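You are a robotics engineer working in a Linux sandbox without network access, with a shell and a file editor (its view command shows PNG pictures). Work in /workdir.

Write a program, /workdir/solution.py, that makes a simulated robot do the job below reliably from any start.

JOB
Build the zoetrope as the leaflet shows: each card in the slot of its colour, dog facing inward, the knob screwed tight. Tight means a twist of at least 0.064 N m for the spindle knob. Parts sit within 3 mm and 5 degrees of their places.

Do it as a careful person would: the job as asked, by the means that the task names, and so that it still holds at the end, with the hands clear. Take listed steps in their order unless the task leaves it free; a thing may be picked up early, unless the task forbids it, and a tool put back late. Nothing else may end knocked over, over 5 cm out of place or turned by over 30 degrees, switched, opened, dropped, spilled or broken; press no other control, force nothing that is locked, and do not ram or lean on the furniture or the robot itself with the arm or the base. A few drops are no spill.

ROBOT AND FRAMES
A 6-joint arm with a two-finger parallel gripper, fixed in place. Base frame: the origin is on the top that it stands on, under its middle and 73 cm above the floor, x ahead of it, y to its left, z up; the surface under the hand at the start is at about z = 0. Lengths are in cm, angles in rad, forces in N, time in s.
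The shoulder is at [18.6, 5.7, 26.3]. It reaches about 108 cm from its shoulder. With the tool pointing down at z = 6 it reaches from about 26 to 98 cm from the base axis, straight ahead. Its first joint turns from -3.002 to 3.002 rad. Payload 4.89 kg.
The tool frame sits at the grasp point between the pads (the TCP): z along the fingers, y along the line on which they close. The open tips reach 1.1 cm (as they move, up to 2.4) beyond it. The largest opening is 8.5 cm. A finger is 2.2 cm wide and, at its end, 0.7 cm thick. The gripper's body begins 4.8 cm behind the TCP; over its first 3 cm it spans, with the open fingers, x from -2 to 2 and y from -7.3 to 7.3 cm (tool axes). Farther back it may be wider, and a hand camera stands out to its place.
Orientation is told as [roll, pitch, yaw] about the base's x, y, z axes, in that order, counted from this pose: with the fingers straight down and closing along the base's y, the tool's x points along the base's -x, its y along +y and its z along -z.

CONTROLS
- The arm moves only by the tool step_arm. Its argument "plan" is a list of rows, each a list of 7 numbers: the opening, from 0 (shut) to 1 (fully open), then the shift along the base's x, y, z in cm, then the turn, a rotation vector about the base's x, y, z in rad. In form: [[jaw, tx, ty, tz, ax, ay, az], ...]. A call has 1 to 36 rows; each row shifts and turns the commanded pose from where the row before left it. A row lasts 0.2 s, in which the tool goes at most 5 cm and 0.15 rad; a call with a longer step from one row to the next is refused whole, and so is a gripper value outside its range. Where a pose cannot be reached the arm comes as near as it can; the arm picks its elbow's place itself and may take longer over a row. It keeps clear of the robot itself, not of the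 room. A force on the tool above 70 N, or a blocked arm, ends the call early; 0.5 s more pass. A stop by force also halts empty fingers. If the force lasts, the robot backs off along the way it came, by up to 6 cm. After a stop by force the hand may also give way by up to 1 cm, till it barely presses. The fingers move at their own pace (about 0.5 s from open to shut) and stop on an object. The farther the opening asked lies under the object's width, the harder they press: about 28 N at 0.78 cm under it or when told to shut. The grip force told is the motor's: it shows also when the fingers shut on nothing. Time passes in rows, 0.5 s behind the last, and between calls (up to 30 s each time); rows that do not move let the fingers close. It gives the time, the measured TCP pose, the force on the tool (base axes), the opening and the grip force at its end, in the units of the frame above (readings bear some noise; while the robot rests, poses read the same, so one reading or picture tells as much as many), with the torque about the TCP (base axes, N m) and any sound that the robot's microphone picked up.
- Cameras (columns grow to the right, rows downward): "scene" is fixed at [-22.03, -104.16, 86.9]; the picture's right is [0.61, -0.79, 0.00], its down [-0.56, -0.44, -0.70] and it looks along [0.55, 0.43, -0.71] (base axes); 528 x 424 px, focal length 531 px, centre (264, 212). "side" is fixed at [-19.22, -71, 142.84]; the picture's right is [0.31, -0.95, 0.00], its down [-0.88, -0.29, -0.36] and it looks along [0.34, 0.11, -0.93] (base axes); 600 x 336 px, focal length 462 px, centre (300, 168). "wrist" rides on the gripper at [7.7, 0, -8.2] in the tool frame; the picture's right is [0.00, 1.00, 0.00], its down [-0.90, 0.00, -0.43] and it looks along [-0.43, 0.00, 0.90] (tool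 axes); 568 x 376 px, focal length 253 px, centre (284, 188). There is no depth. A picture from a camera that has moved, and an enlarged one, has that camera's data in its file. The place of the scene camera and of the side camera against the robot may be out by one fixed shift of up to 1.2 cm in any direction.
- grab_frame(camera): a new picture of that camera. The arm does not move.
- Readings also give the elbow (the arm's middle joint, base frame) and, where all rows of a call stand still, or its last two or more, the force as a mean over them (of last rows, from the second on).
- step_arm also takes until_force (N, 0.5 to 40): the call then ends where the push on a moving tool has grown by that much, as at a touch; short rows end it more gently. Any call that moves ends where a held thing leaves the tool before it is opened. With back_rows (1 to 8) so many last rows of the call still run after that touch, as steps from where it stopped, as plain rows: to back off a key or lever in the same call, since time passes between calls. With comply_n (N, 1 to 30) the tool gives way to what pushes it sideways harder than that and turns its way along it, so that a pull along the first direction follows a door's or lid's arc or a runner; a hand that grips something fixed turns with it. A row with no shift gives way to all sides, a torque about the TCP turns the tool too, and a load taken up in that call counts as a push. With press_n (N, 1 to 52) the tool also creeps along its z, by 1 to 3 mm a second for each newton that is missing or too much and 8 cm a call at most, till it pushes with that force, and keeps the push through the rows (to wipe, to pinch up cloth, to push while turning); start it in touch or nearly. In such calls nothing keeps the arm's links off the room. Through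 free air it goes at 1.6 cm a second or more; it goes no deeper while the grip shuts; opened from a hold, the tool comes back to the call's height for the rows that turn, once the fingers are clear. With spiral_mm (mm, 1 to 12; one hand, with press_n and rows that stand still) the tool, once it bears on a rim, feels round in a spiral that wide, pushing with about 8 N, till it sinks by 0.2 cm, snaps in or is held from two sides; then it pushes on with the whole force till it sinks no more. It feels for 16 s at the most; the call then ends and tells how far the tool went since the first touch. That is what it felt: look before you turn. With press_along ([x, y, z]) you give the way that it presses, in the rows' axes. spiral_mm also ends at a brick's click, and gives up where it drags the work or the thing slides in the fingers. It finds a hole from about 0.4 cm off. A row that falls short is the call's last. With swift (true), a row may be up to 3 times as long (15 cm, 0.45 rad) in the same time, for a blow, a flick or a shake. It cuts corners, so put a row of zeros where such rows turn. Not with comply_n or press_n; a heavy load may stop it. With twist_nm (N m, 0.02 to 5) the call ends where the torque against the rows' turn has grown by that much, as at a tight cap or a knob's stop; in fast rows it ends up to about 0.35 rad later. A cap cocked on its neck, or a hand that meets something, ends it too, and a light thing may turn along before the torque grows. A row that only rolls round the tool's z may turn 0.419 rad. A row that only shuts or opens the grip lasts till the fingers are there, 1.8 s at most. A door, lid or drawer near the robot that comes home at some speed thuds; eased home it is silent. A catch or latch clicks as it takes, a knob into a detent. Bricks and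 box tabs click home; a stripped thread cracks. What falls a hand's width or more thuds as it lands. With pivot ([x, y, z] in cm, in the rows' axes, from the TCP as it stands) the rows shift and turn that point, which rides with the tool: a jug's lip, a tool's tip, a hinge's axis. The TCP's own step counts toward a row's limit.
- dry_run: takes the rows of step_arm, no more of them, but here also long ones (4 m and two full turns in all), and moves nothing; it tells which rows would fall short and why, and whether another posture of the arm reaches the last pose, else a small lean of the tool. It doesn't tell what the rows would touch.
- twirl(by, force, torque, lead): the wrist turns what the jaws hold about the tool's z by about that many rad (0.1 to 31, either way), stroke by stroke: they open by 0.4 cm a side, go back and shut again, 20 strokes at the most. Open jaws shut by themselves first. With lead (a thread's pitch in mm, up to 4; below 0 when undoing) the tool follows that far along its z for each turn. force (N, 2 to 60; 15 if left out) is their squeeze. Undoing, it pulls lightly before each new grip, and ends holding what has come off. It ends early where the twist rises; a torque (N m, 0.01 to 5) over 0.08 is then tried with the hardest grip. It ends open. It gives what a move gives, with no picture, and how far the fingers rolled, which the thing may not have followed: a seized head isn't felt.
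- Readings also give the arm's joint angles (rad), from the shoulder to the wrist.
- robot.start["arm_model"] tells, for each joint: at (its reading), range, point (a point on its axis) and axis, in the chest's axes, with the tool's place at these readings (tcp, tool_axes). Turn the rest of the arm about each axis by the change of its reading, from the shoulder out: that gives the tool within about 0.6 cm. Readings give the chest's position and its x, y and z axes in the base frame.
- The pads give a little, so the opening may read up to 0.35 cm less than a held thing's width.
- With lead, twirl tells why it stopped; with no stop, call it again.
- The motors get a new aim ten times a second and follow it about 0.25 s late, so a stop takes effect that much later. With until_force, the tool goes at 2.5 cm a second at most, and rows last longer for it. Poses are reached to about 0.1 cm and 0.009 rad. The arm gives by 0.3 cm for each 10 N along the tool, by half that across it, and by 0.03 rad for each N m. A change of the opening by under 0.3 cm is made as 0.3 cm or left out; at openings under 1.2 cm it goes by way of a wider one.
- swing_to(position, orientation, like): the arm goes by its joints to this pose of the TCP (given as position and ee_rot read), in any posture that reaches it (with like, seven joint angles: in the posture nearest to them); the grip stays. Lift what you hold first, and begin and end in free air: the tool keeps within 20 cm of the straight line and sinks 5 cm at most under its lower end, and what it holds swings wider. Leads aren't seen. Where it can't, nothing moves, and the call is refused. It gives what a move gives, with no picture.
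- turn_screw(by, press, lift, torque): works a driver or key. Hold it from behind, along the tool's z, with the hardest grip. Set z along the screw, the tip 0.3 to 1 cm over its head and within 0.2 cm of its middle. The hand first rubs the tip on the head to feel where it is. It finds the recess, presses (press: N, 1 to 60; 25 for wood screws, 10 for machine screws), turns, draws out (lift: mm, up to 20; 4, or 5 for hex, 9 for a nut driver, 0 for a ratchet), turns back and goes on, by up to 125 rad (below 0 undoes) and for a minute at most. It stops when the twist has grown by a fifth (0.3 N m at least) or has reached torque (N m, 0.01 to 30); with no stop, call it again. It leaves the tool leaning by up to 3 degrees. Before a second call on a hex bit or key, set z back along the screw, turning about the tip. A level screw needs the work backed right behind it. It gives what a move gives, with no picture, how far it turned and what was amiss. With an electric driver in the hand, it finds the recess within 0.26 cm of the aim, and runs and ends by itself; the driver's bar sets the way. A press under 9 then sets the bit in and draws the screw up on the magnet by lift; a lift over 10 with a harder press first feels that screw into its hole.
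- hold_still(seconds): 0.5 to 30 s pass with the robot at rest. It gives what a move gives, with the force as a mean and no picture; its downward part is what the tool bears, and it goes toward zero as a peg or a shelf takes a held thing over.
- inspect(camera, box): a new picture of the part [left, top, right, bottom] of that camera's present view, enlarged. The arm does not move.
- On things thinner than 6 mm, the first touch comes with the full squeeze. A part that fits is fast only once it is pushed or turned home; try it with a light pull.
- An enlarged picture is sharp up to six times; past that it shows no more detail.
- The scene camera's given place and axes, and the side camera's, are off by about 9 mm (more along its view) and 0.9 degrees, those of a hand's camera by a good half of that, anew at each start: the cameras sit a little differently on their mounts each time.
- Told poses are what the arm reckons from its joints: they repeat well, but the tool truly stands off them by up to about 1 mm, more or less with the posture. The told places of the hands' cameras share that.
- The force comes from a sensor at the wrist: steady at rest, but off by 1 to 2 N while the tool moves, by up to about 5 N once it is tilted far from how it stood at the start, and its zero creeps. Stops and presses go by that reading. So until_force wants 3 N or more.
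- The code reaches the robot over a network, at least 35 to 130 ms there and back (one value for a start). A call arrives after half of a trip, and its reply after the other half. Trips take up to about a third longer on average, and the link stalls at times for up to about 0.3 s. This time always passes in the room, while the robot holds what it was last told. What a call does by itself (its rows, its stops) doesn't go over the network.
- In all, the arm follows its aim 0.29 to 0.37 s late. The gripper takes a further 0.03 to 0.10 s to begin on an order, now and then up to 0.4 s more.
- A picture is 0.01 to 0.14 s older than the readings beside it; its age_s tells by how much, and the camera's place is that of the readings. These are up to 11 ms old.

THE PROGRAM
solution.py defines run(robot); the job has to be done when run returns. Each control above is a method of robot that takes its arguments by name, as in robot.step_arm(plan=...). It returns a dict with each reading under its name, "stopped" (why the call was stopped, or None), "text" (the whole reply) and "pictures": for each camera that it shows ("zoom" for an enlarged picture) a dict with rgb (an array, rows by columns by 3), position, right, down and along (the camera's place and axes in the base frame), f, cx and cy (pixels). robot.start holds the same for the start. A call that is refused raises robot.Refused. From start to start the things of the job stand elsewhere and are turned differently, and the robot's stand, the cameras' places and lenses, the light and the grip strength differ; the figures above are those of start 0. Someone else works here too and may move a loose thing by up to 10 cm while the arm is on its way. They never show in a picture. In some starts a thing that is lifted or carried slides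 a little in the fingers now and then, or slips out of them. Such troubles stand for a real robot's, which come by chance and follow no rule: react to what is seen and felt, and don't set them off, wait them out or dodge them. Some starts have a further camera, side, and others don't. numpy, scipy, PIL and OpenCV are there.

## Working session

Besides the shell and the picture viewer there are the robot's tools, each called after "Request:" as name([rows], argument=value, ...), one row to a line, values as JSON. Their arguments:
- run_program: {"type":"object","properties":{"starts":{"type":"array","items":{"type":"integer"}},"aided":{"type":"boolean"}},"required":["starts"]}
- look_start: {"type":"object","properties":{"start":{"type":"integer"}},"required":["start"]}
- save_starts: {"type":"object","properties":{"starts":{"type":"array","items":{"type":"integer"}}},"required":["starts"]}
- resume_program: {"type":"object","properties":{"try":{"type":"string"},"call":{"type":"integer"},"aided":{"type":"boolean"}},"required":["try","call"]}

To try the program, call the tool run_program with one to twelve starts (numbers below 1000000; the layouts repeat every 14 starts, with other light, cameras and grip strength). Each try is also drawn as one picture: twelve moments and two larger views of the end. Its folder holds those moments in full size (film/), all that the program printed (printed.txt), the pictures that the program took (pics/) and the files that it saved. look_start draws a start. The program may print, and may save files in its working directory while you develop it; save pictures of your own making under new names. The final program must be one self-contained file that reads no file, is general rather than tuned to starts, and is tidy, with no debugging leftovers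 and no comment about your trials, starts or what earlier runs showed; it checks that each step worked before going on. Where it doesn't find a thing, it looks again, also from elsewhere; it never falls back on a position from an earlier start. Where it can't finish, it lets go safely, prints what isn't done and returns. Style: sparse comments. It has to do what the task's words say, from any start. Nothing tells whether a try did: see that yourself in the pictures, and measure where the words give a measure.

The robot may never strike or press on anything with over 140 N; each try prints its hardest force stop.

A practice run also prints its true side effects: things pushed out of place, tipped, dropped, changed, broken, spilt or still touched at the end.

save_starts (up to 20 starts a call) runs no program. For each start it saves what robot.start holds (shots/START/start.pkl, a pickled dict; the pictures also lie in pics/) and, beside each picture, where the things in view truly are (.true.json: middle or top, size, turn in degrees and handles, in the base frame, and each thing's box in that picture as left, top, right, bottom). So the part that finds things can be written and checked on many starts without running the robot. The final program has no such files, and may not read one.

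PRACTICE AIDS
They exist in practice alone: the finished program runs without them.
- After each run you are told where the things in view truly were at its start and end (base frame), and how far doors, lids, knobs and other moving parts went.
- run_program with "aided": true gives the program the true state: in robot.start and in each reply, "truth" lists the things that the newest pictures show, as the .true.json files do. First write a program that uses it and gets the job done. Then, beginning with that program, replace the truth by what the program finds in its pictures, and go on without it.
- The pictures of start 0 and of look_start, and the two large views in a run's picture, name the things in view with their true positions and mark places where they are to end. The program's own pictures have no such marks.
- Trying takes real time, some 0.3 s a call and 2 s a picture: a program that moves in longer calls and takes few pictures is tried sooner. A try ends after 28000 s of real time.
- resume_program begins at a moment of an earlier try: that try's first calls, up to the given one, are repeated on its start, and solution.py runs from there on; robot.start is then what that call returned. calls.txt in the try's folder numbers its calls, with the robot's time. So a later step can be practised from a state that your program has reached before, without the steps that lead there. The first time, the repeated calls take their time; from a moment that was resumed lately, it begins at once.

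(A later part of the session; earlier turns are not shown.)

```bash
cd /workdir && cat src/c_fit.py src/d_parts.py
```

```text
def fall(strips, kind):
    """How strongly the colour changes from a part to its outside along strips across its edge."""
    def drop(level):
        return (level[:, :-4] + level[:, 1:-3] - level[:, 3:-1] - level[:, 4:]) / 2

    r, g, b = np.moveaxis(strips, -1, 0)
    total = r + g + b + 20
    if kind == "red":
        return drop((r - g) / total)
    if kind == "brass":
        return drop((0.65 * r + 0.35 * g - b) / total)
    if kind == "white":
        return drop(0.25 * np.log(b + 12))
    if kind == "any":
        return 0.25 * np.linalg.norm(drop(np.log(strips + 25)), axis=-1)
    half = strips.shape[1] // 2
    inner, outer = np.median(strips[:, :half], (0, 1)), np.median(strips[:, half:], (0, 1))
    return drop(strips @ (inner - outer)) * 2 / (norm(inner - outer) * (inner + outer).sum() + 1e-6)


def circle(radius, z, kind, inward=False, count=72):
    a = np.arange(count) * 2 * PI / count
    out = np.stack([np.cos(a), np.sin(a), 0 * a], 1)
    return out * radius + UP * z, np.cross(UP, out), -out if inward else out, kind


def segment(a, b, outward, kind, count=10):
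    points = np.linspace(a, b, count)
    return points, np.tile(np.subtract(b, a) / norm(np.subtract(b, a)), (count, 1)), np.tile(outward, (count, 1)), kind


def silhouette(profile, eye, kind, inward=False, count=72):
    """The rim of a turned part as seen from `eye`; the profile lists (radius, height)."""
    out, along, _, _ = circle(1.0, 0.0, kind, count=count)
    profile = np.array(profile, float)
    rings = out[:, None] * profile[:, :1] + UP * profile[:, 1:]
    normal = np.cross(along[:, None], rings - eye)
    normal /= np.linalg.norm(normal, axis=-1, keepdims=True)
    normal *= np.sign(np.sum(normal * out[:, None], -1, keepdims=True)) * (-1 if inward else 1)
    overhang = np.einsum("aik,aijk->aij", normal, rings[:, None] - rings[:, :, None]).max(-1)
    pick = np.arange(count), overhang.argmin(1)
    return rings[pick], along, normal[pick], kind


def trace(view, pose, outline, reach):
    """Looks for each edge of an outline within `reach`; gives points, pixels found, normals and the number sought."""
    found, sought = [(np.zeros((0, 3)), np.zeros((0, 2)), np.zeros((0, 2)))], 0
    for points, along, outward, kind in outline:
        world = pose.world(points)
        pixels = view.project(world)
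        keep = view.shows(pixels, 3)
        if not keep.any():
            continue
        points, world, pixels = points[keep], world[keep], pixels[keep]
        tangent = view.project(world + 0.01 * along[keep] @ pose.axes.T) - pixels
        tangent /= np.linalg.norm(tangent, axis=1, keepdims=True) + 1e-12
        normal = tangent[:, ::-1] * [1, -1]
        normal *= np.sign(np.sum(normal * (view.project(world + 0.01 * outward[keep] @ pose.axes.T) - pixels), 1))[:, None]
        span = max(reach * view.scale(world.mean(0)), 2.5)
        steps = np.arange(-math.ceil(span) - 3, math.ceil(span) + 4)
        strip = view.sample(pixels[:, None, None] + steps[:, None, None] * normal[:, None, None]
                            + np.arange(-2, 3)[:, None] * tangent[:, None, None]).mean(2)
        change = fall(strip, kind)
        steps = steps[2:-2]
        best = (change * (1 - 0.4 * (steps / steps[-1]) ** 2))[:, 1:-1].argmax(1) + 1
        before, peak, after = (change[np.arange(len(best)), best + k] for k in (-1, 0, 1))
        offset = steps[best] + np.clip((before - after) / np.minimum(2 * (before + after - 2 * peak), -1e-9), -1, 1)
        good = (peak > 0.03) & (np.abs(offset) < steps[-1] - 0.5)
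        found.append((points[good], (pixels + offset[:, None] * normal)[good], normal[good]))
        sought += len(pixels)
    return (*(np.concatenate(part) for part in zip(*found)), sought)


def solve(misfit, start, spread, tolerance):
    """Robust Gauss-Newton; `spread` is each unknown's prior deviation from zero, 0 to hold it."""
    x, spread = np.array(start, float), np.array(spread, float)
    free = np.flatnonzero(spread)
    for _ in range(6):
        r = misfit(x) / tolerance
        jacobian = np.stack([(misfit(x + 1e-4 * np.eye(len(x))[i]) / tolerance - r) / 1e-4 for i in free], 1)
        weighted = jacobian.T / (1 + r ** 2) ** 1.5
        x[free] -= np.linalg.solve(weighted @ jacobian + np.diag(spread[free] ** -2.0),
                                   weighted @ r + x[free] * spread[free] ** -2.0)
    return x


def edge_misfit(view, pose, marks):
    points, pixels, normals, _ = marks
    return np.sum((view.project(pose.world(points)) - pixels) * normals, 1) / view.scale(pose.at)


def fit(views, shape, guess, spread, reaches):
    """Fits a shape's edges in pictures; gives its pose and the share of the edges that agree."""
    x, pose = np.zeros(6), guess
    for reach in reaches:
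        marks = [trace(v, pose, shape(pose.local(v.eye.at)), reach) for v in views]
        if sum(len(m[0]) for m in marks) < 8:
            return guess, 0.0

        def misfit(d):
            moved = guess.nudged(d)
            return np.concatenate([edge_misfit(v, moved, m) for v, m in zip(views, marks)])

        x = solve(misfit, x, spread, max(reach / 3, 0.02))
        pose = guess.nudged(x)
    limit = max(0.04, 1.2 / views[0].scale(pose.at))
    return pose, float(np.sum(np.abs(misfit(x)) < limit)) / sum(m[3] for m in marks)


def likeliest(view, shape, poses, handicaps=0.0):
    """Of many poses, the one whose outline runs best along edges of the picture."""
    middle = poses[len(poses) // 2]
    outline = shape(middle.local(view.eye.at))
    points, along = (np.concatenate([edge[k] for edge in outline]) for k in (0, 1))
    blur = max(1.0, 0.035 * view.scale(middle.at))
    shades = cv2.GaussianBlur(np.log(view.smooth + 25), (0, 0), blur)
    slopes = [cv2.Sobel(shades, cv2.CV_32F, *d) * blur / 8 for d in ((1, 0), (0, 1))]
    at, axes = np.array([p.at for p in poses]), np.array([p.axes for p in poses])
    pixels, ahead = (view.project(np.einsum("pij,nj->pni", axes, q) + at[:, None]) for q in (points, points + 0.01 * along))
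    tangent = (ahead - pixels) / (np.linalg.norm(ahead - pixels, axis=-1, keepdims=True) + 1e-12)
    du, dv = (cv2.remap(s, pixels.astype(np.float32), None, cv2.INTER_LINEAR) for s in slopes)
    across = np.linalg.norm(du * tangent[..., 1:] - dv * tangent[..., :1], axis=-1)
    astray = np.linalg.norm(du * tangent[..., :1] + dv * tangent[..., 1:], axis=-1)
    strength = np.maximum(across - 2 * astray, 0)
    score = np.where(view.shows(pixels), strength / (strength + 0.06), 0.15).mean(1)
    return poses[int((score - handicaps).argmax())]


SPINDLE_TOP = 8.2
TIGHT = 0.064
SLOT_RADIUS, SLOT_FLOOR, SLOT_TOP = 6.79, 0.6, 2.0
CARD_HALF, CARD_THICK, CARD_TALL, CARD_BAND = 2.5, 0.3, 7.8, 1.65


def foot_shape(eye):
    return [silhouette([(6.29, 0.15), (6.36, 1.1)], eye, "red")]


def collar_shape(eye):
    return [silhouette([(1.195, 0.03), (1.195, 1.8)], eye, "brass")]


def knob_shape(eye):
    return [silhouette([(1.11, 0.0), (1.475, 1.15), (1.475, 2.175), (1.09, 2.4)], eye, "brass")]


def near_collar_shape(eye):
    return collar_shape(eye) + [circle(1.195, 1.8, "any", count=36), circle(0.513, 1.8, "any", count=28)]


def near_knob_shape(eye):
    return knob_shape(eye) + [circle(1.09, 2.39, "any", count=40)]


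def washer_shape(eye):
    return [silhouette([(1.3, 0.0), (1.3, 0.3)], eye, "white"), silhouette([(0.432, 0.06), (0.432, 0.27)], eye, "white", True, 24)]


def ring_shape(eye):
    return [silhouette([(8.09, 0.0), (8.09, 1.3)], eye, "red"), silhouette([(6.31, 0.72), (6.26, 1.24)], eye, "red", True)]


def sector(k):
    return standing((0, 0), 0.62, -k * PI / 4)


def sector_shape(eye):
    edges, slope = [], math.tan(PI / 8)
    for k in range(8):
        s = sector(k)
        edges.append(segment(s.world([3.6, -1.1, 0]), s.world([3.6, 1.1, 0]), -s.axes[:, 0], "step", 8))
        for side in (1, -1):
            ends = [s.world([x, side * (x * slope - 0.2), 0]) for x in (3.8, 4.9)]
            edges.append(segment(*ends, side * s.axes[:, 1], "step", 5))
    return edges


def turntable_shape(eye):
    return [silhouette([(7.92, 0.0), (7.93, 1.95)], eye, "red")]


def slot(k):
    """Where card k stands on the turntable; a card's y axis leaves its picture side."""
    return standing(SLOT_RADIUS * heading(-k * PI / 4), SLOT_FLOOR, PI / 2 - k * PI / 4)


def box_outline(low, high, eye, kind):
    """The edges of a box that bound it as seen from `eye`."""
    edges, bounds = [], np.array([low, high], float)
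    for i in range(3):
        j, k = (i + 1) % 3, (i + 2) % 3
        for a in (0, 1):
            for b in (0, 1):
                corner, out = bounds[0].copy(), np.zeros(3)
                corner[j], corner[k], out[j], out[k] = bounds[a, j], bounds[b, k], 2 * a - 1, 2 * b - 1
                facing = (eye - corner) * out
                if facing[j] * facing[k] < 0:
                    way = np.eye(3)[i] * (bounds[1, i] - bounds[0, i])
                    normal = np.cross(way, corner - eye)
                    normal *= np.sign(normal @ out) / norm(normal)
                    inset = min(0.3, 0.12 / norm(way))
                    count = int(np.clip(norm(way) * 3, 3, 14))
                    edges.append(segment(corner + inset * way, corner + (1 - inset) * way, normal, kind, count))
    return edges


def band_shape(eye):
    return box_outline((-CARD_HALF, -CARD_THICK / 2, CARD_TALL - CARD_BAND), (CARD_HALF, CARD_THICK / 2, CARD_TALL), eye, "step")


def held_card_shape(eye):
    """The near corners of a card seen edge on, and where its band begins."""
    x = math.copysign(CARD_HALF, eye[0])
    return [segment([x, -0.06, z], [x, 0.06, z], UP, "any", 5) for z in (0.0, CARD_TALL - CARD_BAND, CARD_TALL)]


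def carried(shape, pose):
    """A shape in the axes in which `pose` places it."""
    return lambda eye: [(pose.world(points), along @ pose.axes.T, out @ pose.axes.T, kind)
                        for points, along, out, kind in shape(pose.local(eye))]


class Part:
    """`width` is what the jaws span, `tips` where the fingertips go above the underside."""

    def __init__(self, name, shape, held_shape, radius, tall, width, tips, rest=0.0):
        self.name, self.shape, self.held_shape = name, shape, held_shape
        self.radius, self.tall, self.width, self.tips, self.rest = radius, tall, width, tips, rest

    def hull(self, margin=0.0):
        if self.shape is band_shape:
            return box(*[(-half - margin, half + margin) for half in (CARD_HALF, CARD_THICK / 2)], (-margin, CARD_TALL + margin))
        return drum(self.radius + margin, -margin, self.tall + margin)


COLOUR_NAMES = ("red", "orange", "yellow", "green", "teal", "blue", "purple", "pink")
COLLAR = Part("collar", collar_shape, near_collar_shape, 1.2, 1.8, 2.4, 0.3)
WASHER = Part("washer", washer_shape, washer_shape, 1.3, 0.3, 2.6, -0.25, 2.1)
TURNTABLE = Part("turntable", sector_shape, sector_shape, 7.95, 2.0, 2.8, 1.0)
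KNOB = Part("knob", knob_shape, near_knob_shape, 1.5, 2.4, 2.95, 0.8)
RING = Part("ring", ring_shape, ring_shape, 8.1, 1.3, 1.85, 0.2)
CARDS = [Part(f"{colour} card", band_shape, held_card_shape, CARD_HALF, CARD_TALL, CARD_THICK, 4.9, 1.6) for colour in COLOUR_NAMES]
FOOT_TOP, COLLAR_TOP, TURNTABLE_SEAT, HUB_TOP, RING_SEAT = 2.0, 3.8, 4.1, 6.9, 11.65
```

```bash
cd /workdir && cat src/e_spot.py
```

```text
# ln(red / green) and ln(blue / green) of the eight card colours, then of the other materials
PALETTE = np.array([(1.1, -0.33), (0.8, -1.3), (0.27, -1.55), (-0.5, -1.05), (-0.85, -0.2), (-0.33, 0.45), (0.6, 0.52),
                    (0.65, 0.1), (-0.15, -0.2), (0.12, -0.2), (0.33, -0.5), (0.5, -0.8), (0.28, -1.0)], np.float32)
RED, YELLOW, TABLE, WHITE, WOOD, SHADED_WOOD, BRASS = 0, 2, 8, 9, 10, 11, 12


def chroma(colours):
    logs = np.log(colours + 4)
    return logs[..., ::2] - logs[..., 1:2]


def material(colours):
    c = chroma(colours)
    return np.argmin([(c[..., 0] - a) ** 2 + 0.5 * (c[..., 1] - b) ** 2 for a, b in PALETTE], 0)


class Plan:
    """A picture laid out on a level, as if seen from straight above."""

    def __init__(self, view, middle, half, z, cell):
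        steps = np.arange(-half, half + cell / 2, cell)
        self.corner, self.cell = np.asarray(middle[:2]) - half, cell
        x, y = np.meshgrid(middle[0] + steps, middle[1] + steps)
        self.points = np.stack([x, y, np.full_like(x, z)], -1)
        pixels = view.project(self.points)
        self.seen = view.shows(pixels)
        self.colour = view.sample(pixels)
        self.material, self.warmth = material(self.colour), chroma(self.colour)[..., 0]

    def share(self, mask, inner, outer):
        """For each place, how much of a ring round it the mask fills; unseen cells count half."""
        n = math.ceil(outer / self.cell)
        distance = np.hypot(*np.mgrid[-n:n + 1, -n:n + 1]) * self.cell
        ring = ((distance >= inner) & (distance <= outer)).astype(np.float32)
        level = np.where(self.seen, mask - 0.5, 0).astype(np.float32)
        return cv2.filter2D(level, -1, ring / ring.sum(), borderType=cv2.BORDER_CONSTANT) + 0.5

    def peaks(self, score, least, apart):
        found = []
        while score.max() > least and len(found) < 6:
            cell = cv2.minMaxLoc(score)[3]
            found.append((float(score.max()), standing(self.corner + np.array(cell) * self.cell)))
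            cv2.circle(score, cell, int(apart / self.cell), -1, -1)
        return found


def blobs(view, mask, z):
    """Whole patches of a mask, laid on a level: pose, length, width and area."""
    for contour in cv2.findContours(mask.astype(np.uint8), cv2.RETR_EXTERNAL, cv2.CHAIN_APPROX_NONE)[0]:
        pixels = contour[:, 0].astype(float)
        if len(pixels) >= 12 and view.shows(pixels).all():
            outline = view.on_level(pixels, z)[:, :2].astype(np.float32)
            middle, sides, angle = cv2.minAreaRect(outline)
            pixel = 1 / view.scale(vec(middle, z))
            area = cv2.contourArea(outline) + pixel * sum(sides)
            yaw = math.radians(angle) + (PI / 2 if sides[1] > sides[0] else 0)
            yield standing(middle, 0.0, yaw), max(sides) + pixel, min(sides) + pixel, area


def spot_foot(view, middle, half):
    plan = Plan(view, middle, half, 1.0, 0.4)
    return plan.peaks(plan.share(plan.warmth > 0.5, 0, 5.6) * (0.3 + 0.7 * plan.share(plan.warmth < 0.05, 7.5, 9.5)), 0.6, 10)


def spot_ring(view, middle, half):
    plan = Plan(view, middle, half, 1.0, 0.4)
    red = (plan.warmth > 0.45) & ~np.isin(plan.material, (WOOD, SHADED_WOOD))
    return plan.peaks(plan.share(red, 6.7, 7.8) * plan.share(plan.warmth < 0.05, 2, 5.4) * plan.share(~red, 9, 10), 0.4, 10)


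def dial(view, pose):
    """Turns and shifts a turntable until its sectors' colours match the picture; gives the match and the pose."""
    angles = np.arange(120) * PI / 60
    spots = np.array([[vec(r * heading(a), 0.62) for a in angles] for r in (4.0, 5.0)])
    wheel = PALETTE[-((np.arange(120) + 7) // 15) % 8] - PALETTE[:8].mean(0)
    wheels = np.array([np.roll(wheel, k, 0) for k in range(120)])
    best = 0.0, pose
    for shift in box(*[np.arange(-2, 3) * 0.4] * 2, (0.0,)):
        pixels = view.project(spots + pose.at + shift)
        shown = view.shows(pixels)[..., None]
        if shown.mean() > 0.5:
            seen = chroma(view.sample(pixels))
            seen = (seen - (seen * shown).sum((0, 1)) / shown.sum()) * shown
            match = np.einsum("rac,kac->k", seen, wheels) / np.sqrt(np.sum(seen ** 2) * ((wheels ** 2).sum(2) @ shown.sum((0, 2))) + 1e-9)
            if match.max() > best[0]:
                best = float(match.max()), Pose(pose.at + shift, turn(UP * angles[match.argmax()]))
    return best


def spot_turntable(view, middle, half, z=0.0):
    plan = Plan(view, middle, half, z + 1.3, 0.4)
    pale = np.isin(plan.material, (WHITE, WOOD, SHADED_WOOD))
    score = plan.share(pale, 6.3, 7.6) * plan.share(plan.material != WHITE, 0, 5.2) * plan.share(pale, 0, 3)
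    score *= 0.3 + 0.7 * plan.share(~pale, 8.6, 10)
    found = [dial(view, standing(pose.at, z)) for _, pose in plan.peaks(score, 0.2, 5)]
    return sorted((sighting for sighting in found if sighting[0] > 0.74), key=lambda sighting: -sighting[0])


def spot_small(view):
    """Sightings of the washers, the brass parts and the cards."""
    kinds, light = material(view.smooth), np.log(view.smooth[..., 1] + 4)
    found, square = {part: [] for part in (WASHER, COLLAR, KNOB, *CARDS)}, np.ones((3, 3))
    white = (kinds == WHITE) & (light > cv2.blur(light, (41, 41)))
    for pose, length, width, area in blobs(view, cv2.morphologyEx(white.astype(np.uint8), cv2.MORPH_OPEN, square), 2.4):
        if 2.0 < width and length < 3.3 and 0.7 < area / (length * width) < 0.9:
            found[WASHER].append((width / length, standing(pose.at, WASHER.rest)))
    brass = np.isin(kinds, (YELLOW, BRASS)) | (view.smooth[..., 1] > 215) & (kinds != TABLE)
    for pose, length, width, area in blobs(view, cv2.morphologyEx(brass.astype(np.uint8), cv2.MORPH_CLOSE, square), 1.1):
        if 1.7 < width < 3.7 and length < min(5.0, 1.9 * width) and area > 0.55 * length * width:
            for part in (COLLAR, KNOB):
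                found[part].append((area / length ** 2 * (1.0 if (width > 2.8) == (part is KNOB) else 0.3), standing(pose.at)))
    for k, card in enumerate(CARDS):
        for pose, length, width, area in blobs(view, kinds == k, card.rest + CARD_TALL - 0.5):
            if 4.2 < length < 6.8 and width < 2.6 and area > 0.45 * length * width:
                found[card].append((1.0, standing(pose.at, card.rest, pose.yaw)))
    return found


def band_colour(views, pose):
    """Which card's colour the top edge of a card at `pose` has."""
    top = pose.world(box(np.linspace(-2, 2, 9), (0.0,), (CARD_TALL,)))
    colours = np.concatenate([view.sample(view.project(top)) for view in views])
    return int(np.argmin(np.linalg.norm(PALETTE[:8] - np.median(chroma(colours), 0), axis=1)))


def fit_card(card, views, rough):
    """The pose of a card near `rough` that may stand askew, or None."""
    k, band = CARDS.index(card), Pose(UP * (CARD_TALL - 1))
    corners = box((-CARD_HALF, CARD_HALF), (-CARD_THICK / 2, CARD_THICK / 2), (1 - CARD_BAND, 1))
    ways, patches, rough = np.array([heading(a * PI / 12) for a in range(24)]).T, [], rough * band
    for view in views:
        mask = cv2.morphologyEx((material(view.smooth) == k).astype(np.uint8), cv2.MORPH_OPEN, np.ones((3, 3)))
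        outlines = cv2.findContours(mask, cv2.RETR_EXTERNAL, cv2.CHAIN_APPROX_NONE)[0]
        near = [c for c in outlines if cv2.pointPolygonTest(c, tuple(view.project(rough.at)), True) > -2 * view.scale(rough.at)]
        patches += [(view, (max(near, key=cv2.contourArea)[:, 0] @ ways).max(0))] if near else []

    def misfit(d):
        return np.concatenate([((view.project(rough.nudged(d).world(corners)) @ ways).max(0) - extent) / view.scale(rough.at)
                               for view, extent in patches])

    x = np.zeros(6)
    for tolerance in (1.5, 0.4, 0.15) if patches else ():
        x = solve(misfit, x, (1, 1, 0.5, 0.03, 0.1, 0.2), tolerance)
    near = rough.nudged(x)
    upright, shape = standing(near.at, rough.at[2], near.yaw), carried(band_shape, band.inverse())
    slides = [upright.nudged([x, y, 0, 0, 0, a]) for x, y, a in grid((0.6, 0.15), (0.5, 0.06), (0.12, 0.02))]
    fits = [fit(views, shape, likeliest(view, shape, slides), (0.3, 0.3, 0.05, 0.003, 0.003, 0.05), (0.2, 0.1, 0.06)) for view in views]
    pose, quality = max(fits, key=lambda result: result[1])
    askew, askew_quality = fit(views, shape, near, (0.3, 0.3, 0.3, 0.03, 0.05, 0.05), (0.2, 0.1, 0.06))
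    if askew_quality > quality + 0.1:
        pose, quality = askew, askew_quality
    pose = pose * band.inverse()
    return pose if quality > 0.55 and band_colour(views, pose) == k else None


def fit_hold(view, part, held, touched):
    """How a part sits in the fingers, last known as `held`; `touched` if its height has just been felt."""
    pads, pose = view.tool * Pose([0.0, 0.0, 1.6]), view.tool * held
    if part is TURNTABLE:
        pose = likeliest(view, part.shape, [pose.nudged([0, 0, z, 0, 0, a]) for z, a in grid((0.9, 0.15), (0.34, 0.02))])
    inside = pads.inverse() * pose
    shape, reaches = carried(part.held_shape, inside), (0.12, 0.08, 0.05)
    if part is WASHER:
        slides, spread = grid((0.8, 0.05), (0, 1), (0, 1)), (0.2, 0.1, 0.003, 0, 0.001, 0)
    elif part in CARDS:
        view.cover[:] = 0
        slides, spread = grid((1.6, 0.03)) * (pads.axes[2] * [1, 0, 1])[[0, 2, 1]], (0.001, 0, 0.1, 0, 0, 0)
        if touched:
            slides, spread = grid((1.0, 0.04), (0, 1), (0.2, 0.01)), (0.1, 0, 0.02, 0, 0.02, 0)
    elif part.radius < 5:
        slides, spread = grid((0.6, 0.06), (1.0, 0.06), (0.18, 0.06)), (0.2, 0.1, 0.2, 0, 0.1, 0)
    else:
        slides, spread = grid((0.6, 0.06), (1.0, 0.1), (0.18, 0.03)), (0.3, 0.3, 0.3, 0.1, 0.1, 0.1 if part is TURNTABLE else 0)
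        reaches = (0.3, 0.15, 0.08)
    handicaps = np.abs(slides) @ [0.1, 0.04, 0.3]
    guess = likeliest(view, shape, [pads.nudged([x, 0, z, 0, pitch, 0]) for x, z, pitch in slides], handicaps)
    pose, quality = fit([view], shape, guess, spread, reaches)
    return view.tool.inverse() * pose * inside if quality > (0.3 if part in CARDS else 0.4) else None


def hand_points(opening):
    """Points, in tool axes, on the lowest faces of the fingers, the gripper and its camera."""
    def patch(x, y, z):
        return box(*[np.linspace(*side, 2 + int(abs(side[1] - side[0]) / 1.5)) for side in (x, y)], (z,))

    tip, gap = tip_reach(opening), opening / 2
    half = np.vstack([patch((-1.1, 1.1), (gap, gap + 0.8), tip), patch((-1.5, 1.5), (gap + 0.8, gap + 2.4), tip - 3.0),
                      patch((-2.0, 2.0), (0.0, 7.3), -4.8), patch((4.0, 10.3), (0.0, 2.4), -6.3)])
    return np.vstack([half, half * [1, -1, 1], drum(4.2, -9, -13), drum(4.8, -17, -21)])


class Bench:
    """What has been seen on the table."""

    HALF, CELL = 66.0, 0.6

    def __init__(self, middle):
        self.middle = np.array(middle[:2])
        self.sightings, self.false = [], []
        self.bare = self.cells = self.walls = None

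    def note(self, view):
        found = spot_small(view) if view.tool else {}
        found[RING] = spot_ring(view, self.middle, self.HALF)
        found[TURNTABLE] = spot_turntable(view, self.middle, self.HALF)
        fresh = [(part, score, pose, view.scale(pose.at)) for part, seen in found.items() for score, pose in seen
                 if not any(part is other and norm(pose.at[:2] - xy) < reach for other, xy, reach in self.false)]
        self.sightings += fresh
        if view.tool:
            plan = Plan(view, self.middle, self.HALF, 0.0, self.CELL)
            bare = cv2.medianBlur((plan.material == TABLE).astype(np.uint8), 3) > 0
            steep = np.linalg.norm(plan.points[..., :2] - view.eye.at[:2], axis=-1) < 0.6 * view.eye.at[2]
            before = np.zeros_like(bare) if self.bare is None else self.bare
            self.bare, self.cells = np.where(plan.seen, bare | before & ~steep, before), plan.points[..., :2]
            depth = self.inland(cv2.medianBlur(self.bare.astype(np.uint8), 9) == 0)
            self.walls = cv2.dilate(np.where(self.inland(depth < 12) < 17, np.minimum(2.5 * depth, 27), 0), np.ones((3, 3)))
        return fresh

    def inland(self, mask):
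        return self.CELL * cv2.distanceTransform(mask.astype(np.uint8), cv2.DIST_L2, 3)

    def headroom(self, points):
        """How far points have to rise to pass over the leaflet and other large things."""
        cells = np.clip((points[:, :2] - self.cells[0, 0]) / self.CELL, 0, len(self.cells) - 1).round().astype(int)
        return max(0.0, float((self.walls[cells[:, 1], cells[:, 0]] + 1 - points[:, 2]).max()))

    def best(self, part):
        """Where a part most likely is; things near the foot are preferred to those of other kits."""
        seen = [sighting[1:] for sighting in self.sightings if sighting[0] is part and norm(sighting[2].at[:2] - self.middle) < self.HALF]
        groups = [[other for other in seen if norm(other[1].at - pose.at) < 3] for _, pose, _ in seen]
        if not groups:
            return None
        group = max(groups, key=lambda g: min(sum(s[0] for s in g), 3) * math.exp(-norm(g[0][1].at[:2] - self.middle) / 25))
        return max(reversed(group), key=lambda s: min(s[2], 8))[1]

    def forget(self, part, pose, reach=3.5):
        self.sightings = [s for s in self.sightings if s[0] is not part or norm(s[2].at[:2] - pose.at[:2]) > reach]

    def rule_out(self, part, pose, reach=2.0):
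        self.forget(part, pose, reach)
        self.false.append((part, pose.at[:2], reach))

    def openness(self, xy, radius):
        """The share of bare table round a point."""
        near = np.linalg.norm(self.cells - xy[:2], axis=-1) < radius
        return float(self.bare[near].mean()) if near.any() else 0.0

    def obstacles(self, xy, spare):
        """Top points of what stands round a place, save within `spare` of it. Wide things are taken to be tall."""
        distance = np.linalg.norm(self.cells - xy[:2], axis=-1)
        taken = ~self.bare & (distance > spare)
        height = np.clip(1.4 * self.inland(taken), 2.8, 27)
        keep = taken & (distance < spare + 20)
        points = [np.column_stack([self.cells[keep], height[keep]])]
        for pose in filter(None, map(self.best, CARDS)):
            points.append(pose.world(box(np.linspace(-CARD_HALF, CARD_HALF, 6), (0.0,), (CARD_TALL,))))
        return np.vstack(points)


def clearance(tool, hand, obstacles):
    """The least gap between the hand and the obstacles, up to 2 cm."""
    points = tool.world(hand)
    obstacles = obstacles[np.linalg.norm(obstacles[:, :2] - tool.at[:2], axis=1) < 20]
    apart = np.hypot(points[:, None, 0] - obstacles[:, 0], points[:, None, 1] - obstacles[:, 1])
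    return float(np.maximum(apart, points[:, None, 2] - obstacles[:, 2]).min(initial=2.0))
```

```bash
cd /workdir && sed -n 1,420p src/f_build.py
```

```text
SURVEY_HEIGHT, LOOK_HEIGHT = 34.0, 22.0
ROLLS = np.linspace(-2.85, 2.85, 21)
LEANS = (0.0, 0.12, 0.24, 0.36, 0.45, 0.52)
FLAT = (1, 1, 0, 0, 0, 0)


def raised(pose, by):
    return Pose(pose.at + UP * by, pose.axes)


def swung(pose, xy, angle):
    """A pose turned about an upright axis."""
    return standing(xy, 0.0, angle) * Pose(pose.at - vec(xy, 0.0), pose.axes)


def grip_pose(part, point, yaw, lean=0.0):
    """The tool gripping a part whose underside is at `point`, leaning in the plane of the pads."""
    axes = attitude(yaw, heading(yaw) * lean)
    corner = 0.0 if part is WASHER else max(0.0, 1.1 * math.sin(abs(lean)) - (0.5 if part is KNOB else 0.0))
    return Pose(point + UP * (part.tips + corner) - axes[:, 2] * tip_reach(part.width), axes)


class Builder:
    def __init__(self, robot):
        self.robot, self.arm = robot, Arm(robot)
        self.bench = self.foot = self.wheel = None
        self.part = self.held = self.origin = None
        self.top, self.tight, self.brought = 9.7, False, set()

    # Moving about

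    def lowest(self, tool):
        """The height of the lowest point of the fingers and what they hold."""
        points = box((-1.1, 1.1), (0.0,), (2.45,))
        if self.part:
            points = np.vstack([points, self.held.world(self.part.hull())])
        return float(tool.world(points)[:, 2].min())

    def clear(self, tool):
        """A pose, raised if need be to pass over everything."""
        return raised(tool, max(0.0, self.top + 1.3 - self.lowest(tool)))

    def headroom(self, tools):
        if self.bench is None or self.bench.walls is None:
            return 0.0
        points = hand_points(max(self.arm.opening, self.arm.width))
        if self.part:
            points = np.vstack([points, self.held.world(self.part.hull())])
        return self.bench.headroom(np.vstack([tool.world(points) for tool in tools]))

    def travel(self, goal):
        arm, above = self.arm, self.clear(goal)
        arm.rise(self.clear(arm.tool).at[2])
        lift = self.headroom(arm.path(above, 2.0)) if norm(goal.at[:2] - arm.tool.at[:2]) > 8 else 0.0
        if lift and arm.can_reach([raised(arm.tool, lift), raised(above, lift)]):
            print("   lift", lift)
            arm.rise(arm.tool.at[2] + lift)
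            above = raised(above, lift)
        arm.go(above, 2.5 if self.part else 4.0)
        if above.at[2] > goal.at[2] + 0.05 and not arm.sink(goal.at[2], 0.5, 7.0):
            raise Trouble("the hand met something on its way down")

    def obstacles(self, xy, spare):
        points = self.bench.obstacles(xy, spare)
        return np.vstack([points, self.wheel.world(drum(7.9, 2.0, 2.0))]) if self.wheel else points

    def choose(self, options):
        """The cheapest of (cost, poses) that the arm can run through."""
        for _, poses in sorted(options, key=lambda option: option[0])[:40]:
            if self.arm.can_reach([way for pose in poses for way in (self.clear(pose), pose)]):
                return poses
        return None

    # Finding things

    def find_foot(self):
        arm = self.arm
        views = [View(picture) for picture in self.robot.start["pictures"].values()]
        arm.rise(SURVEY_HEIGHT)
        for angle in (-0.7, 0.0, -1.2, 0.6, 1.2):
            seen = [sighting for view in views for sighting in spot_foot(view, arm.axis, 100)]
            for _, pose in sorted(seen, key=lambda a: -sum(score for score, b in seen if norm(a[1].at - b.at) < 6))[:3]:
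                self.foot = pose
                if self.refind_foot(SURVEY_HEIGHT):
                    return
            views = []
            for roll in (-2.1, 0.0, 2.1):
                arm.move(arm.pose(arm.axis + 48 * heading(angle), SURVEY_HEIGHT + 4, roll))
                views.append(arm.look())
            views += self.fixed_views()
        raise Trouble("the foot is nowhere to be seen")

    def fixed_views(self):
        cameras = [name for name in self.robot.start["pictures"] if name != "wrist"]
        return [View(self.robot.grab_frame(camera=name)["pictures"][name]) for name in cameras]

    def refind_foot(self, z=LOOK_HEIGHT + 4):
        for roll in (0.0, 2.1, -2.1):
            view = self.overlook(self.foot.at, z, roll)
            seen = spot_turntable(view, self.foot.at, 20, TURNTABLE_SEAT) if self.wheel else spot_foot(view, self.foot.at, 20)
            if seen:
                self.foot = standing(seen[0][1].at)
                self.wheel = self.wheel and seen[0][1]
                return True
        return False

    def calibrate(self):
        """Finds how the hand camera sits, from pictures of the foot taken from all round."""
        arm, foot, mount, views = self.arm, self.foot, self.arm.mount, []
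        for roll, z in ((0, 26), (0, 12.5), (1.4, 12.5), (2.8, 26), (2.8, 12.5), (-1.4, 26), (-1.4, 12.5), (-2.8, 12.5)):
            arm.go(arm.pose(foot.at[:2] + 2 * heading(arm.mid_yaw(foot.at) + roll), z, roll))
            views.append(arm.look(foot.world(drum(8.2, 0, 1))))
            if not any(norm(pose.at - foot.at) < 3 for _, pose in spot_foot(views[-1], foot.at, 14)):
                raise Trouble("the foot has moved")

        def placed(x):
            for view in views:
                view.eye = view.tool * mount.nudged(x[:6])
            return Pose(foot.at + vec(x[6:8], 0), np.diag([1 + x[8], 1 + x[8], 1]))

        x = np.zeros(9)
        for reach in (1.5, 0.7, 0.3, 0.15, 0.1):
            pose = placed(x)
            marks = [trace(view, pose, foot_shape(view.eye.at - pose.at), reach) for view in views]

            def misfits(d):
                moved = placed(d)
                return [edge_misfit(view, moved, m) for view, m in zip(views, marks)]

            x = solve(lambda d: np.concatenate(misfits(d)), x, [0.5] * 3 + [0.01] * 3 + [2, 2, 0.005], max(reach / 3, 0.02))
        if min(np.sum(np.abs(r) < 0.06) / max(m[3], 1) for r, m in zip(misfits(x), marks)) < 0.55:
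            raise Trouble("the pictures of the foot do not agree")
        arm.mount, self.foot = mount.nudged(x[:6]), standing(placed(x).at)

    def prepare(self):
        if self.foot is None or not self.refind_foot():
            self.find_foot()
        self.calibrate()
        self.bench = Bench(self.foot.at)
        self.survey()

    def survey(self):
        for roll in (-2.35, -0.8, 0.8, 2.35):
            self.note(self.overlook(self.foot.at, SURVEY_HEIGHT, roll))
        for view in self.fixed_views():
            self.note(view)

    def note(self, view):
        """Records the loose parts that a picture shows."""
        for z in (1.0, 4.0, SPINDLE_TOP + 1.5):
            view.block(self.foot.world(drum(1.8, z, 0.0)))
        if self.wheel:
            view.block(self.wheel.world(drum(8.0, 0.0, self.top - TURNTABLE_SEAT if self.top > 10 else 2.0)))
        return self.bench.note(view)

    def overlook(self, xy, z=LOOK_HEIGHT, roll=0.0):
        """A wide picture of a place, from above it or as near as the arm gets."""
        arm, xy = self.arm, np.array(xy[:2])
        home = arm.axis + 58 * heading(float(np.clip(bearing(xy - arm.axis), -1.2, 1.2)))
        pose = arm.pose(xy, z, roll)
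        for back in np.arange(3.0, norm(home - xy) + 3, 3.0):
            if arm.can_reach([pose]):
                break
            at = xy + (home - xy) * back / norm(home - xy)
            pose = arm.pose(at, z, roll if back < 5 else arm.roll(at, bearing(xy - at) + roll / 5))
        if not self.part:
            arm.opening = FULL_OPENING
        lifted = raised(pose, self.headroom([pose]))
        self.travel(lifted if lifted.at[2] > z and arm.can_reach([lifted]) else pose)
        return self.look()

    def look(self, points=None):
        view = self.arm.look(points)
        if self.part:
            view.block((self.arm.tool * self.held).world(self.part.hull(0.25)))
        return view

    def search(self, part):
        """Looks about until a part is sighted: by its fellows, round the foot, then farther out."""
        fellows = list(filter(None, map(self.bench.best, CARDS))) if part in CARDS else []
        for pose in fellows:
            self.note(self.overlook(pose.world([0, 7 * np.sign(pose.local(self.foot.at)[1]), 0]), LOOK_HEIGHT + 4))
            if self.bench.best(part):
                return
        self.bench.false = []
        self.survey()
        for distance in (20, 36):
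            for angle in np.arange(8) * PI / 4 + bearing(self.arm.outward(self.foot.at)):
                xy = self.foot.at[:2] + distance * heading(angle)
                if not self.bench.best(part) and self.bench.openness(xy, 9) > 0.45:
                    self.note(self.overlook(xy, 30.0, self.arm.roll(xy, angle)))
        if not self.bench.best(part):
            raise Trouble(f"the {part.name} is nowhere to be seen")

    def locate(self, part):
        """Where a loose part stands now, to within a few millimetres."""
        for _ in range(6):
            if not self.bench.best(part):
                self.search(part)
            guess = self.bench.best(part)
            for side in (1, -1):
                if part in CARDS:
                    view = self.overlook(guess.world([0, 7 * side * np.sign(guess.local(self.foot.at)[1]), 0]), LOOK_HEIGHT + 2)
                else:
                    view = self.overlook(guess.at, LOOK_HEIGHT, 1.0 - side)
                self.bench.forget(part, guess)
                near = [s[2] for s in self.note(view) if s[0] is part and norm(s[2].at - guess.at) < 13]
                if near:
                    return min(near, key=lambda pose: norm(pose.at - guess.at))
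        raise Trouble(f"the {part.name} is not where it seemed to be")

    def measure(self, part, rough):
        """The exact pose of a round part under the hand, or None if it is not there."""
        view = self.look(rough.world(part.hull(1.0)))
        if part is TURNTABLE:
            match, rough = dial(view, rough)
            rough = likeliest(view, part.shape, [rough.nudged([x, y, 0, 0, 0, a]) for x, y, a in grid((0.4, 0.1), (0.4, 0.1), (0.08, 0.02))])
            pose, quality = fit([view], part.shape, rough, (1, 1, 0.03, 0, 0, 0.1), (0.2, 0.1, 0.06))
            return pose if match > 0.7 and quality > 0.5 else None
        results = {}
        for kind in (COLLAR, KNOB) if part in (COLLAR, KNOB) else (part,):
            guess = likeliest(view, kind.shape, [rough.nudged([x, y, 0, 0, 0, 0]) for x, y in grid((0.8, 0.08), (0.8, 0.08))])
            results[kind] = fit([view], kind.shape, guess, FLAT, (0.3, 0.15, 0.1))
        kind = max(results, key=lambda k: results[k][1])
        pose, quality = results[kind]
        if kind is not part and quality > 0.55:
            self.bench.rule_out(part, pose)
        return pose if kind is part and quality > 0.55 else None

    def measure_stand(self):
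        """Measures the foot, or the turntable on it, under the hand; tells whether it is there."""
        if self.wheel:
            pose = self.measure(TURNTABLE, self.wheel)
        else:
            view = self.look(self.foot.world(drum(7.5, 0, 1)))
            pose, quality = fit([view], foot_shape, self.foot, FLAT, (0.8, 0.4, 0.2, 0.1))
            pose = pose if quality > 0.6 else None
        if pose:
            self.foot, self.wheel = standing(pose.at), self.wheel and pose
        return pose is not None

    def view_stand(self, pose_for):
        """Takes the hand to `pose_for()` and measures the stand from there, finding it anew if it has moved."""
        for _ in range(3):
            self.travel(pose_for())
            if self.measure_stand():
                return
            if not self.refind_foot():
                break
        raise Trouble("the foot is not to be made out")

    # Taking and holding

    def leanings(self, point, yaws):
        """For each lean, the yaws and signed leans that help the arm to a point."""
        strain = self.arm.strain(point)
        for lean in LEANS:
            yield [(yaw, math.copysign(lean, heading(yaw) @ strain)) for yaw in yaws if not lean or abs(heading(yaw) @ strain) > 0.85]

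    def plan_grip(self, part, pose):
        """The grip on a round part that is in reach and keeps the hand clearest."""
        arm, hand = self.arm, hand_points(part.width + 2.2)
        obstacles = self.obstacles(pose.at, part.radius + (2.7 if part is WASHER else 1.2))
        if part is RING:
            grips = [grip_pose(part, pose.at + vec(7.15 * heading(a), 0), a + side)
                     for a in np.arange(24) * PI / 12 for side in (PI / 2, -PI / 2)]
            return self.choose([(0.05 * abs(arm.roll(g.at, g.yaw + PI)) + 0.3 * max(0, 34 - arm.radius(g.at))
                                 - clearance(g, hand, obstacles), [g]) for g in grips])
        for choices in self.leanings(pose.at, arm.mid_yaw(pose.at) + ROLLS):
            options = []
            for yaw, lean in choices:
                grip = grip_pose(part, pose.at, yaw, lean)
                cost = 0.05 * abs(arm.roll(pose.at, yaw)) + 3 * max(lean, 0) - clearance(grip, hand, obstacles)
                options.append((cost, [grip]))
            chosen = self.choose(sorted(options, key=lambda option: option[0])[:4])
            if chosen:
                return chosen
        return None

    def take(self, part, pose, grip):
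        """Goes down on a part from above its grip, shuts the jaws and lifts it."""
        arm = self.arm
        arm.trim(raised(grip, part.tall - part.tips + (1.6 if part is TURNTABLE else 0.9)))
        if not arm.sink(grip.at[2], 0.3, 5.0):
            raise Trouble(f"the fingers met something on the way to the {part.name}")
        if not max(part.width - 0.4, 0.15) < arm.jaws(0.0) < part.width + 0.25:
            raise Trouble(f"the jaws shut to {arm.width} cm, which is not the {part.name}")
        self.held = arm.tool.inverse() * pose
        self.held.at[1] = grip.local(pose.at)[1]
        self.part, self.origin = part, pose
        self.bench.forget(part, pose, 2.5)
        arm.rise(arm.tool.at[2] + 2, 0.5)
        arm.rise(self.clear(arm.tool).at[2], 2.0)
        self.check_hold()

    def holds(self):
        return self.part is not None and self.arm.width > max(self.part.width - 0.6, 0.15)

    def check_hold(self):
        if not self.holds():
            raise Trouble("it slipped out of the fingers")

    def pick(self, part):
        for _ in range(4):
            rough = self.locate(part)
            planned = self.plan_grip(part, rough)
            if not planned and part is TURNTABLE:
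                self.draw_near(rough)
                continue
            if not planned:
                raise Trouble(f"the {part.name} is out of reach")
            grip = planned[0]
            self.arm.opening = part.width + 2.2
            self.travel(raised(grip, 9.0 if part.radius > 5 else 5.5))
            pose = self.measure(part, rough)
            if pose:
                return self.take(part, pose, Pose(grip.at + vec(pose.at - rough.at, 0), grip.axes))
        raise Trouble(f"the {part.name} is not to be made out from close by")

    def draw_near(self, pose):
        """Slides the turntable toward the robot by the inside of its rim."""
        arm, out = self.arm, self.arm.outward(pose.at)
        planned = self.plan_grip(TURNTABLE, standing(pose.at[:2] - 4.0 * out))
        if not planned:
            raise Trouble("the turntable is out of reach")
        arm.opening = 0.0
        self.travel(planned[0])
        arm.shift(vec(-3.0 * out, 0), 0.3, until_force=8.0)
        arm.shift(vec(0.5 * out, 0))

    def measure_hold(self, touched=False):
        """Measures how the held part sits in the fingers."""
        self.check_hold()
        pose = self.arm.tool * self.held
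        view = self.arm.look(np.vstack([raised(pose, dz).world(self.part.hull(0.6)) for dz in (0.0, -1.0)]))
        held = fit_hold(view, self.part, self.held, touched)
        if not held:
            raise Trouble(f"the {self.part.name} is not to be made out in the fingers")
        self.held = held

    def holding(self, pose):
        """The tool's pose that puts the held part at `pose`."""
        return pose * self.held.inverse()

    def underside(self):
        return float((self.arm.tool * self.held).at[2])

    def lower(self, z, step, force):
        """Lowers the held part's underside to a height; tells whether nothing was met."""
        free = self.arm.sink(self.arm.tool.at[2] + z - self.underside(), step, force)
        self.check_hold()
        return free

    def release(self):
        arm, self.part = self.arm, None
        arm.jaws(arm.width + 1.3)
        arm.rise(arm.tool.at[2] + 2.5, 1.0)
        arm.rise(self.clear(arm.tool).at[2])

    def recover(self):
        """Puts back what the hand holds and takes the hand up."""
        arm, part = self.arm, self.part
        try:
            arm.jaws(arm.opening)
            if self.holds():
                self.travel(self.holding(raised(self.origin, 2.0)))
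                arm.trim(self.holding(raised(self.origin, 2.0)))
                self.lower(self.origin.at[2] - 0.3, 0.1, 5.0)
        except Trouble as trouble:
            print(f"  while putting back: {trouble}")
        if part:
            self.bench.sightings.append((part, 1.0, standing(arm.tool.world(self.held.at), part.rest, self.origin.yaw), 8.0))
        self.release()

    # The spindle

    def plan_placing(self, z, rolls=ROLLS[1:-1], liked=0.0):
        """The yaw of the held part over the spindle that is in reach and keeps the hand clearest."""
        arm, hand = self.arm, hand_points(self.part.width + 1.3)
        obstacles = self.obstacles(self.foot.at, 8.5)
        plain = self.holding(standing(self.foot.at, z))
        options = []
        for roll in rolls:
            tool = swung(plain, self.foot.at, roll - arm.roll(self.foot.at, yaw_and_lean(plain.axes)[0]))
            options.append((0.2 * abs(roll - liked) - clearance(tool, hand, obstacles), [tool]))
        chosen = self.choose(options)
        if not chosen:
            raise Trouble("the foot is out of reach")
        return (chosen[0] * self.held).yaw

    def over_spindle(self, yaw):
        """Brings the held part just above the spindle's tip."""
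        def tool(z):
            return self.holding(standing(self.foot.at, z, yaw))

        if self.part is TURNTABLE:
            self.travel(tool(SPINDLE_TOP + 1.5))
        else:
            self.view_stand(lambda: tool(SPINDLE_TOP + 2.0))
        self.measure_hold()
        self.arm.trim(tool(SPINDLE_TOP + 1.2))
        self.arm.trim(tool(SPINDLE_TOP + 0.4))

    def thread(self, part, seat):
        """Slides a part down the spindle."""
        self.pick(part)
        yaw = self.plan_placing(seat, liked=-2.5 if part is TURNTABLE else 0.0)
        for _ in range(3):
            self.over_spindle(yaw)
            if self.lower(SPINDLE_TOP - 0.8, 0.1, 8.0) and self.lower(seat + 0.5, 0.4, 10.0):
                self.lower(seat - 0.5, 0.08, 6.0)
            if abs(self.underside() - seat) < (0.6 if part is WASHER else 0.35):
                break
            print(f"  the {part.name} stopped {self.underside() - seat:.1f} cm above its seat")
        else:
            raise Trouble(f"the {part.name} does not go on")
        if part is TURNTABLE:
            self.wheel = standing(self.foot.at, seat, (self.arm.tool * self.held).yaw)
```

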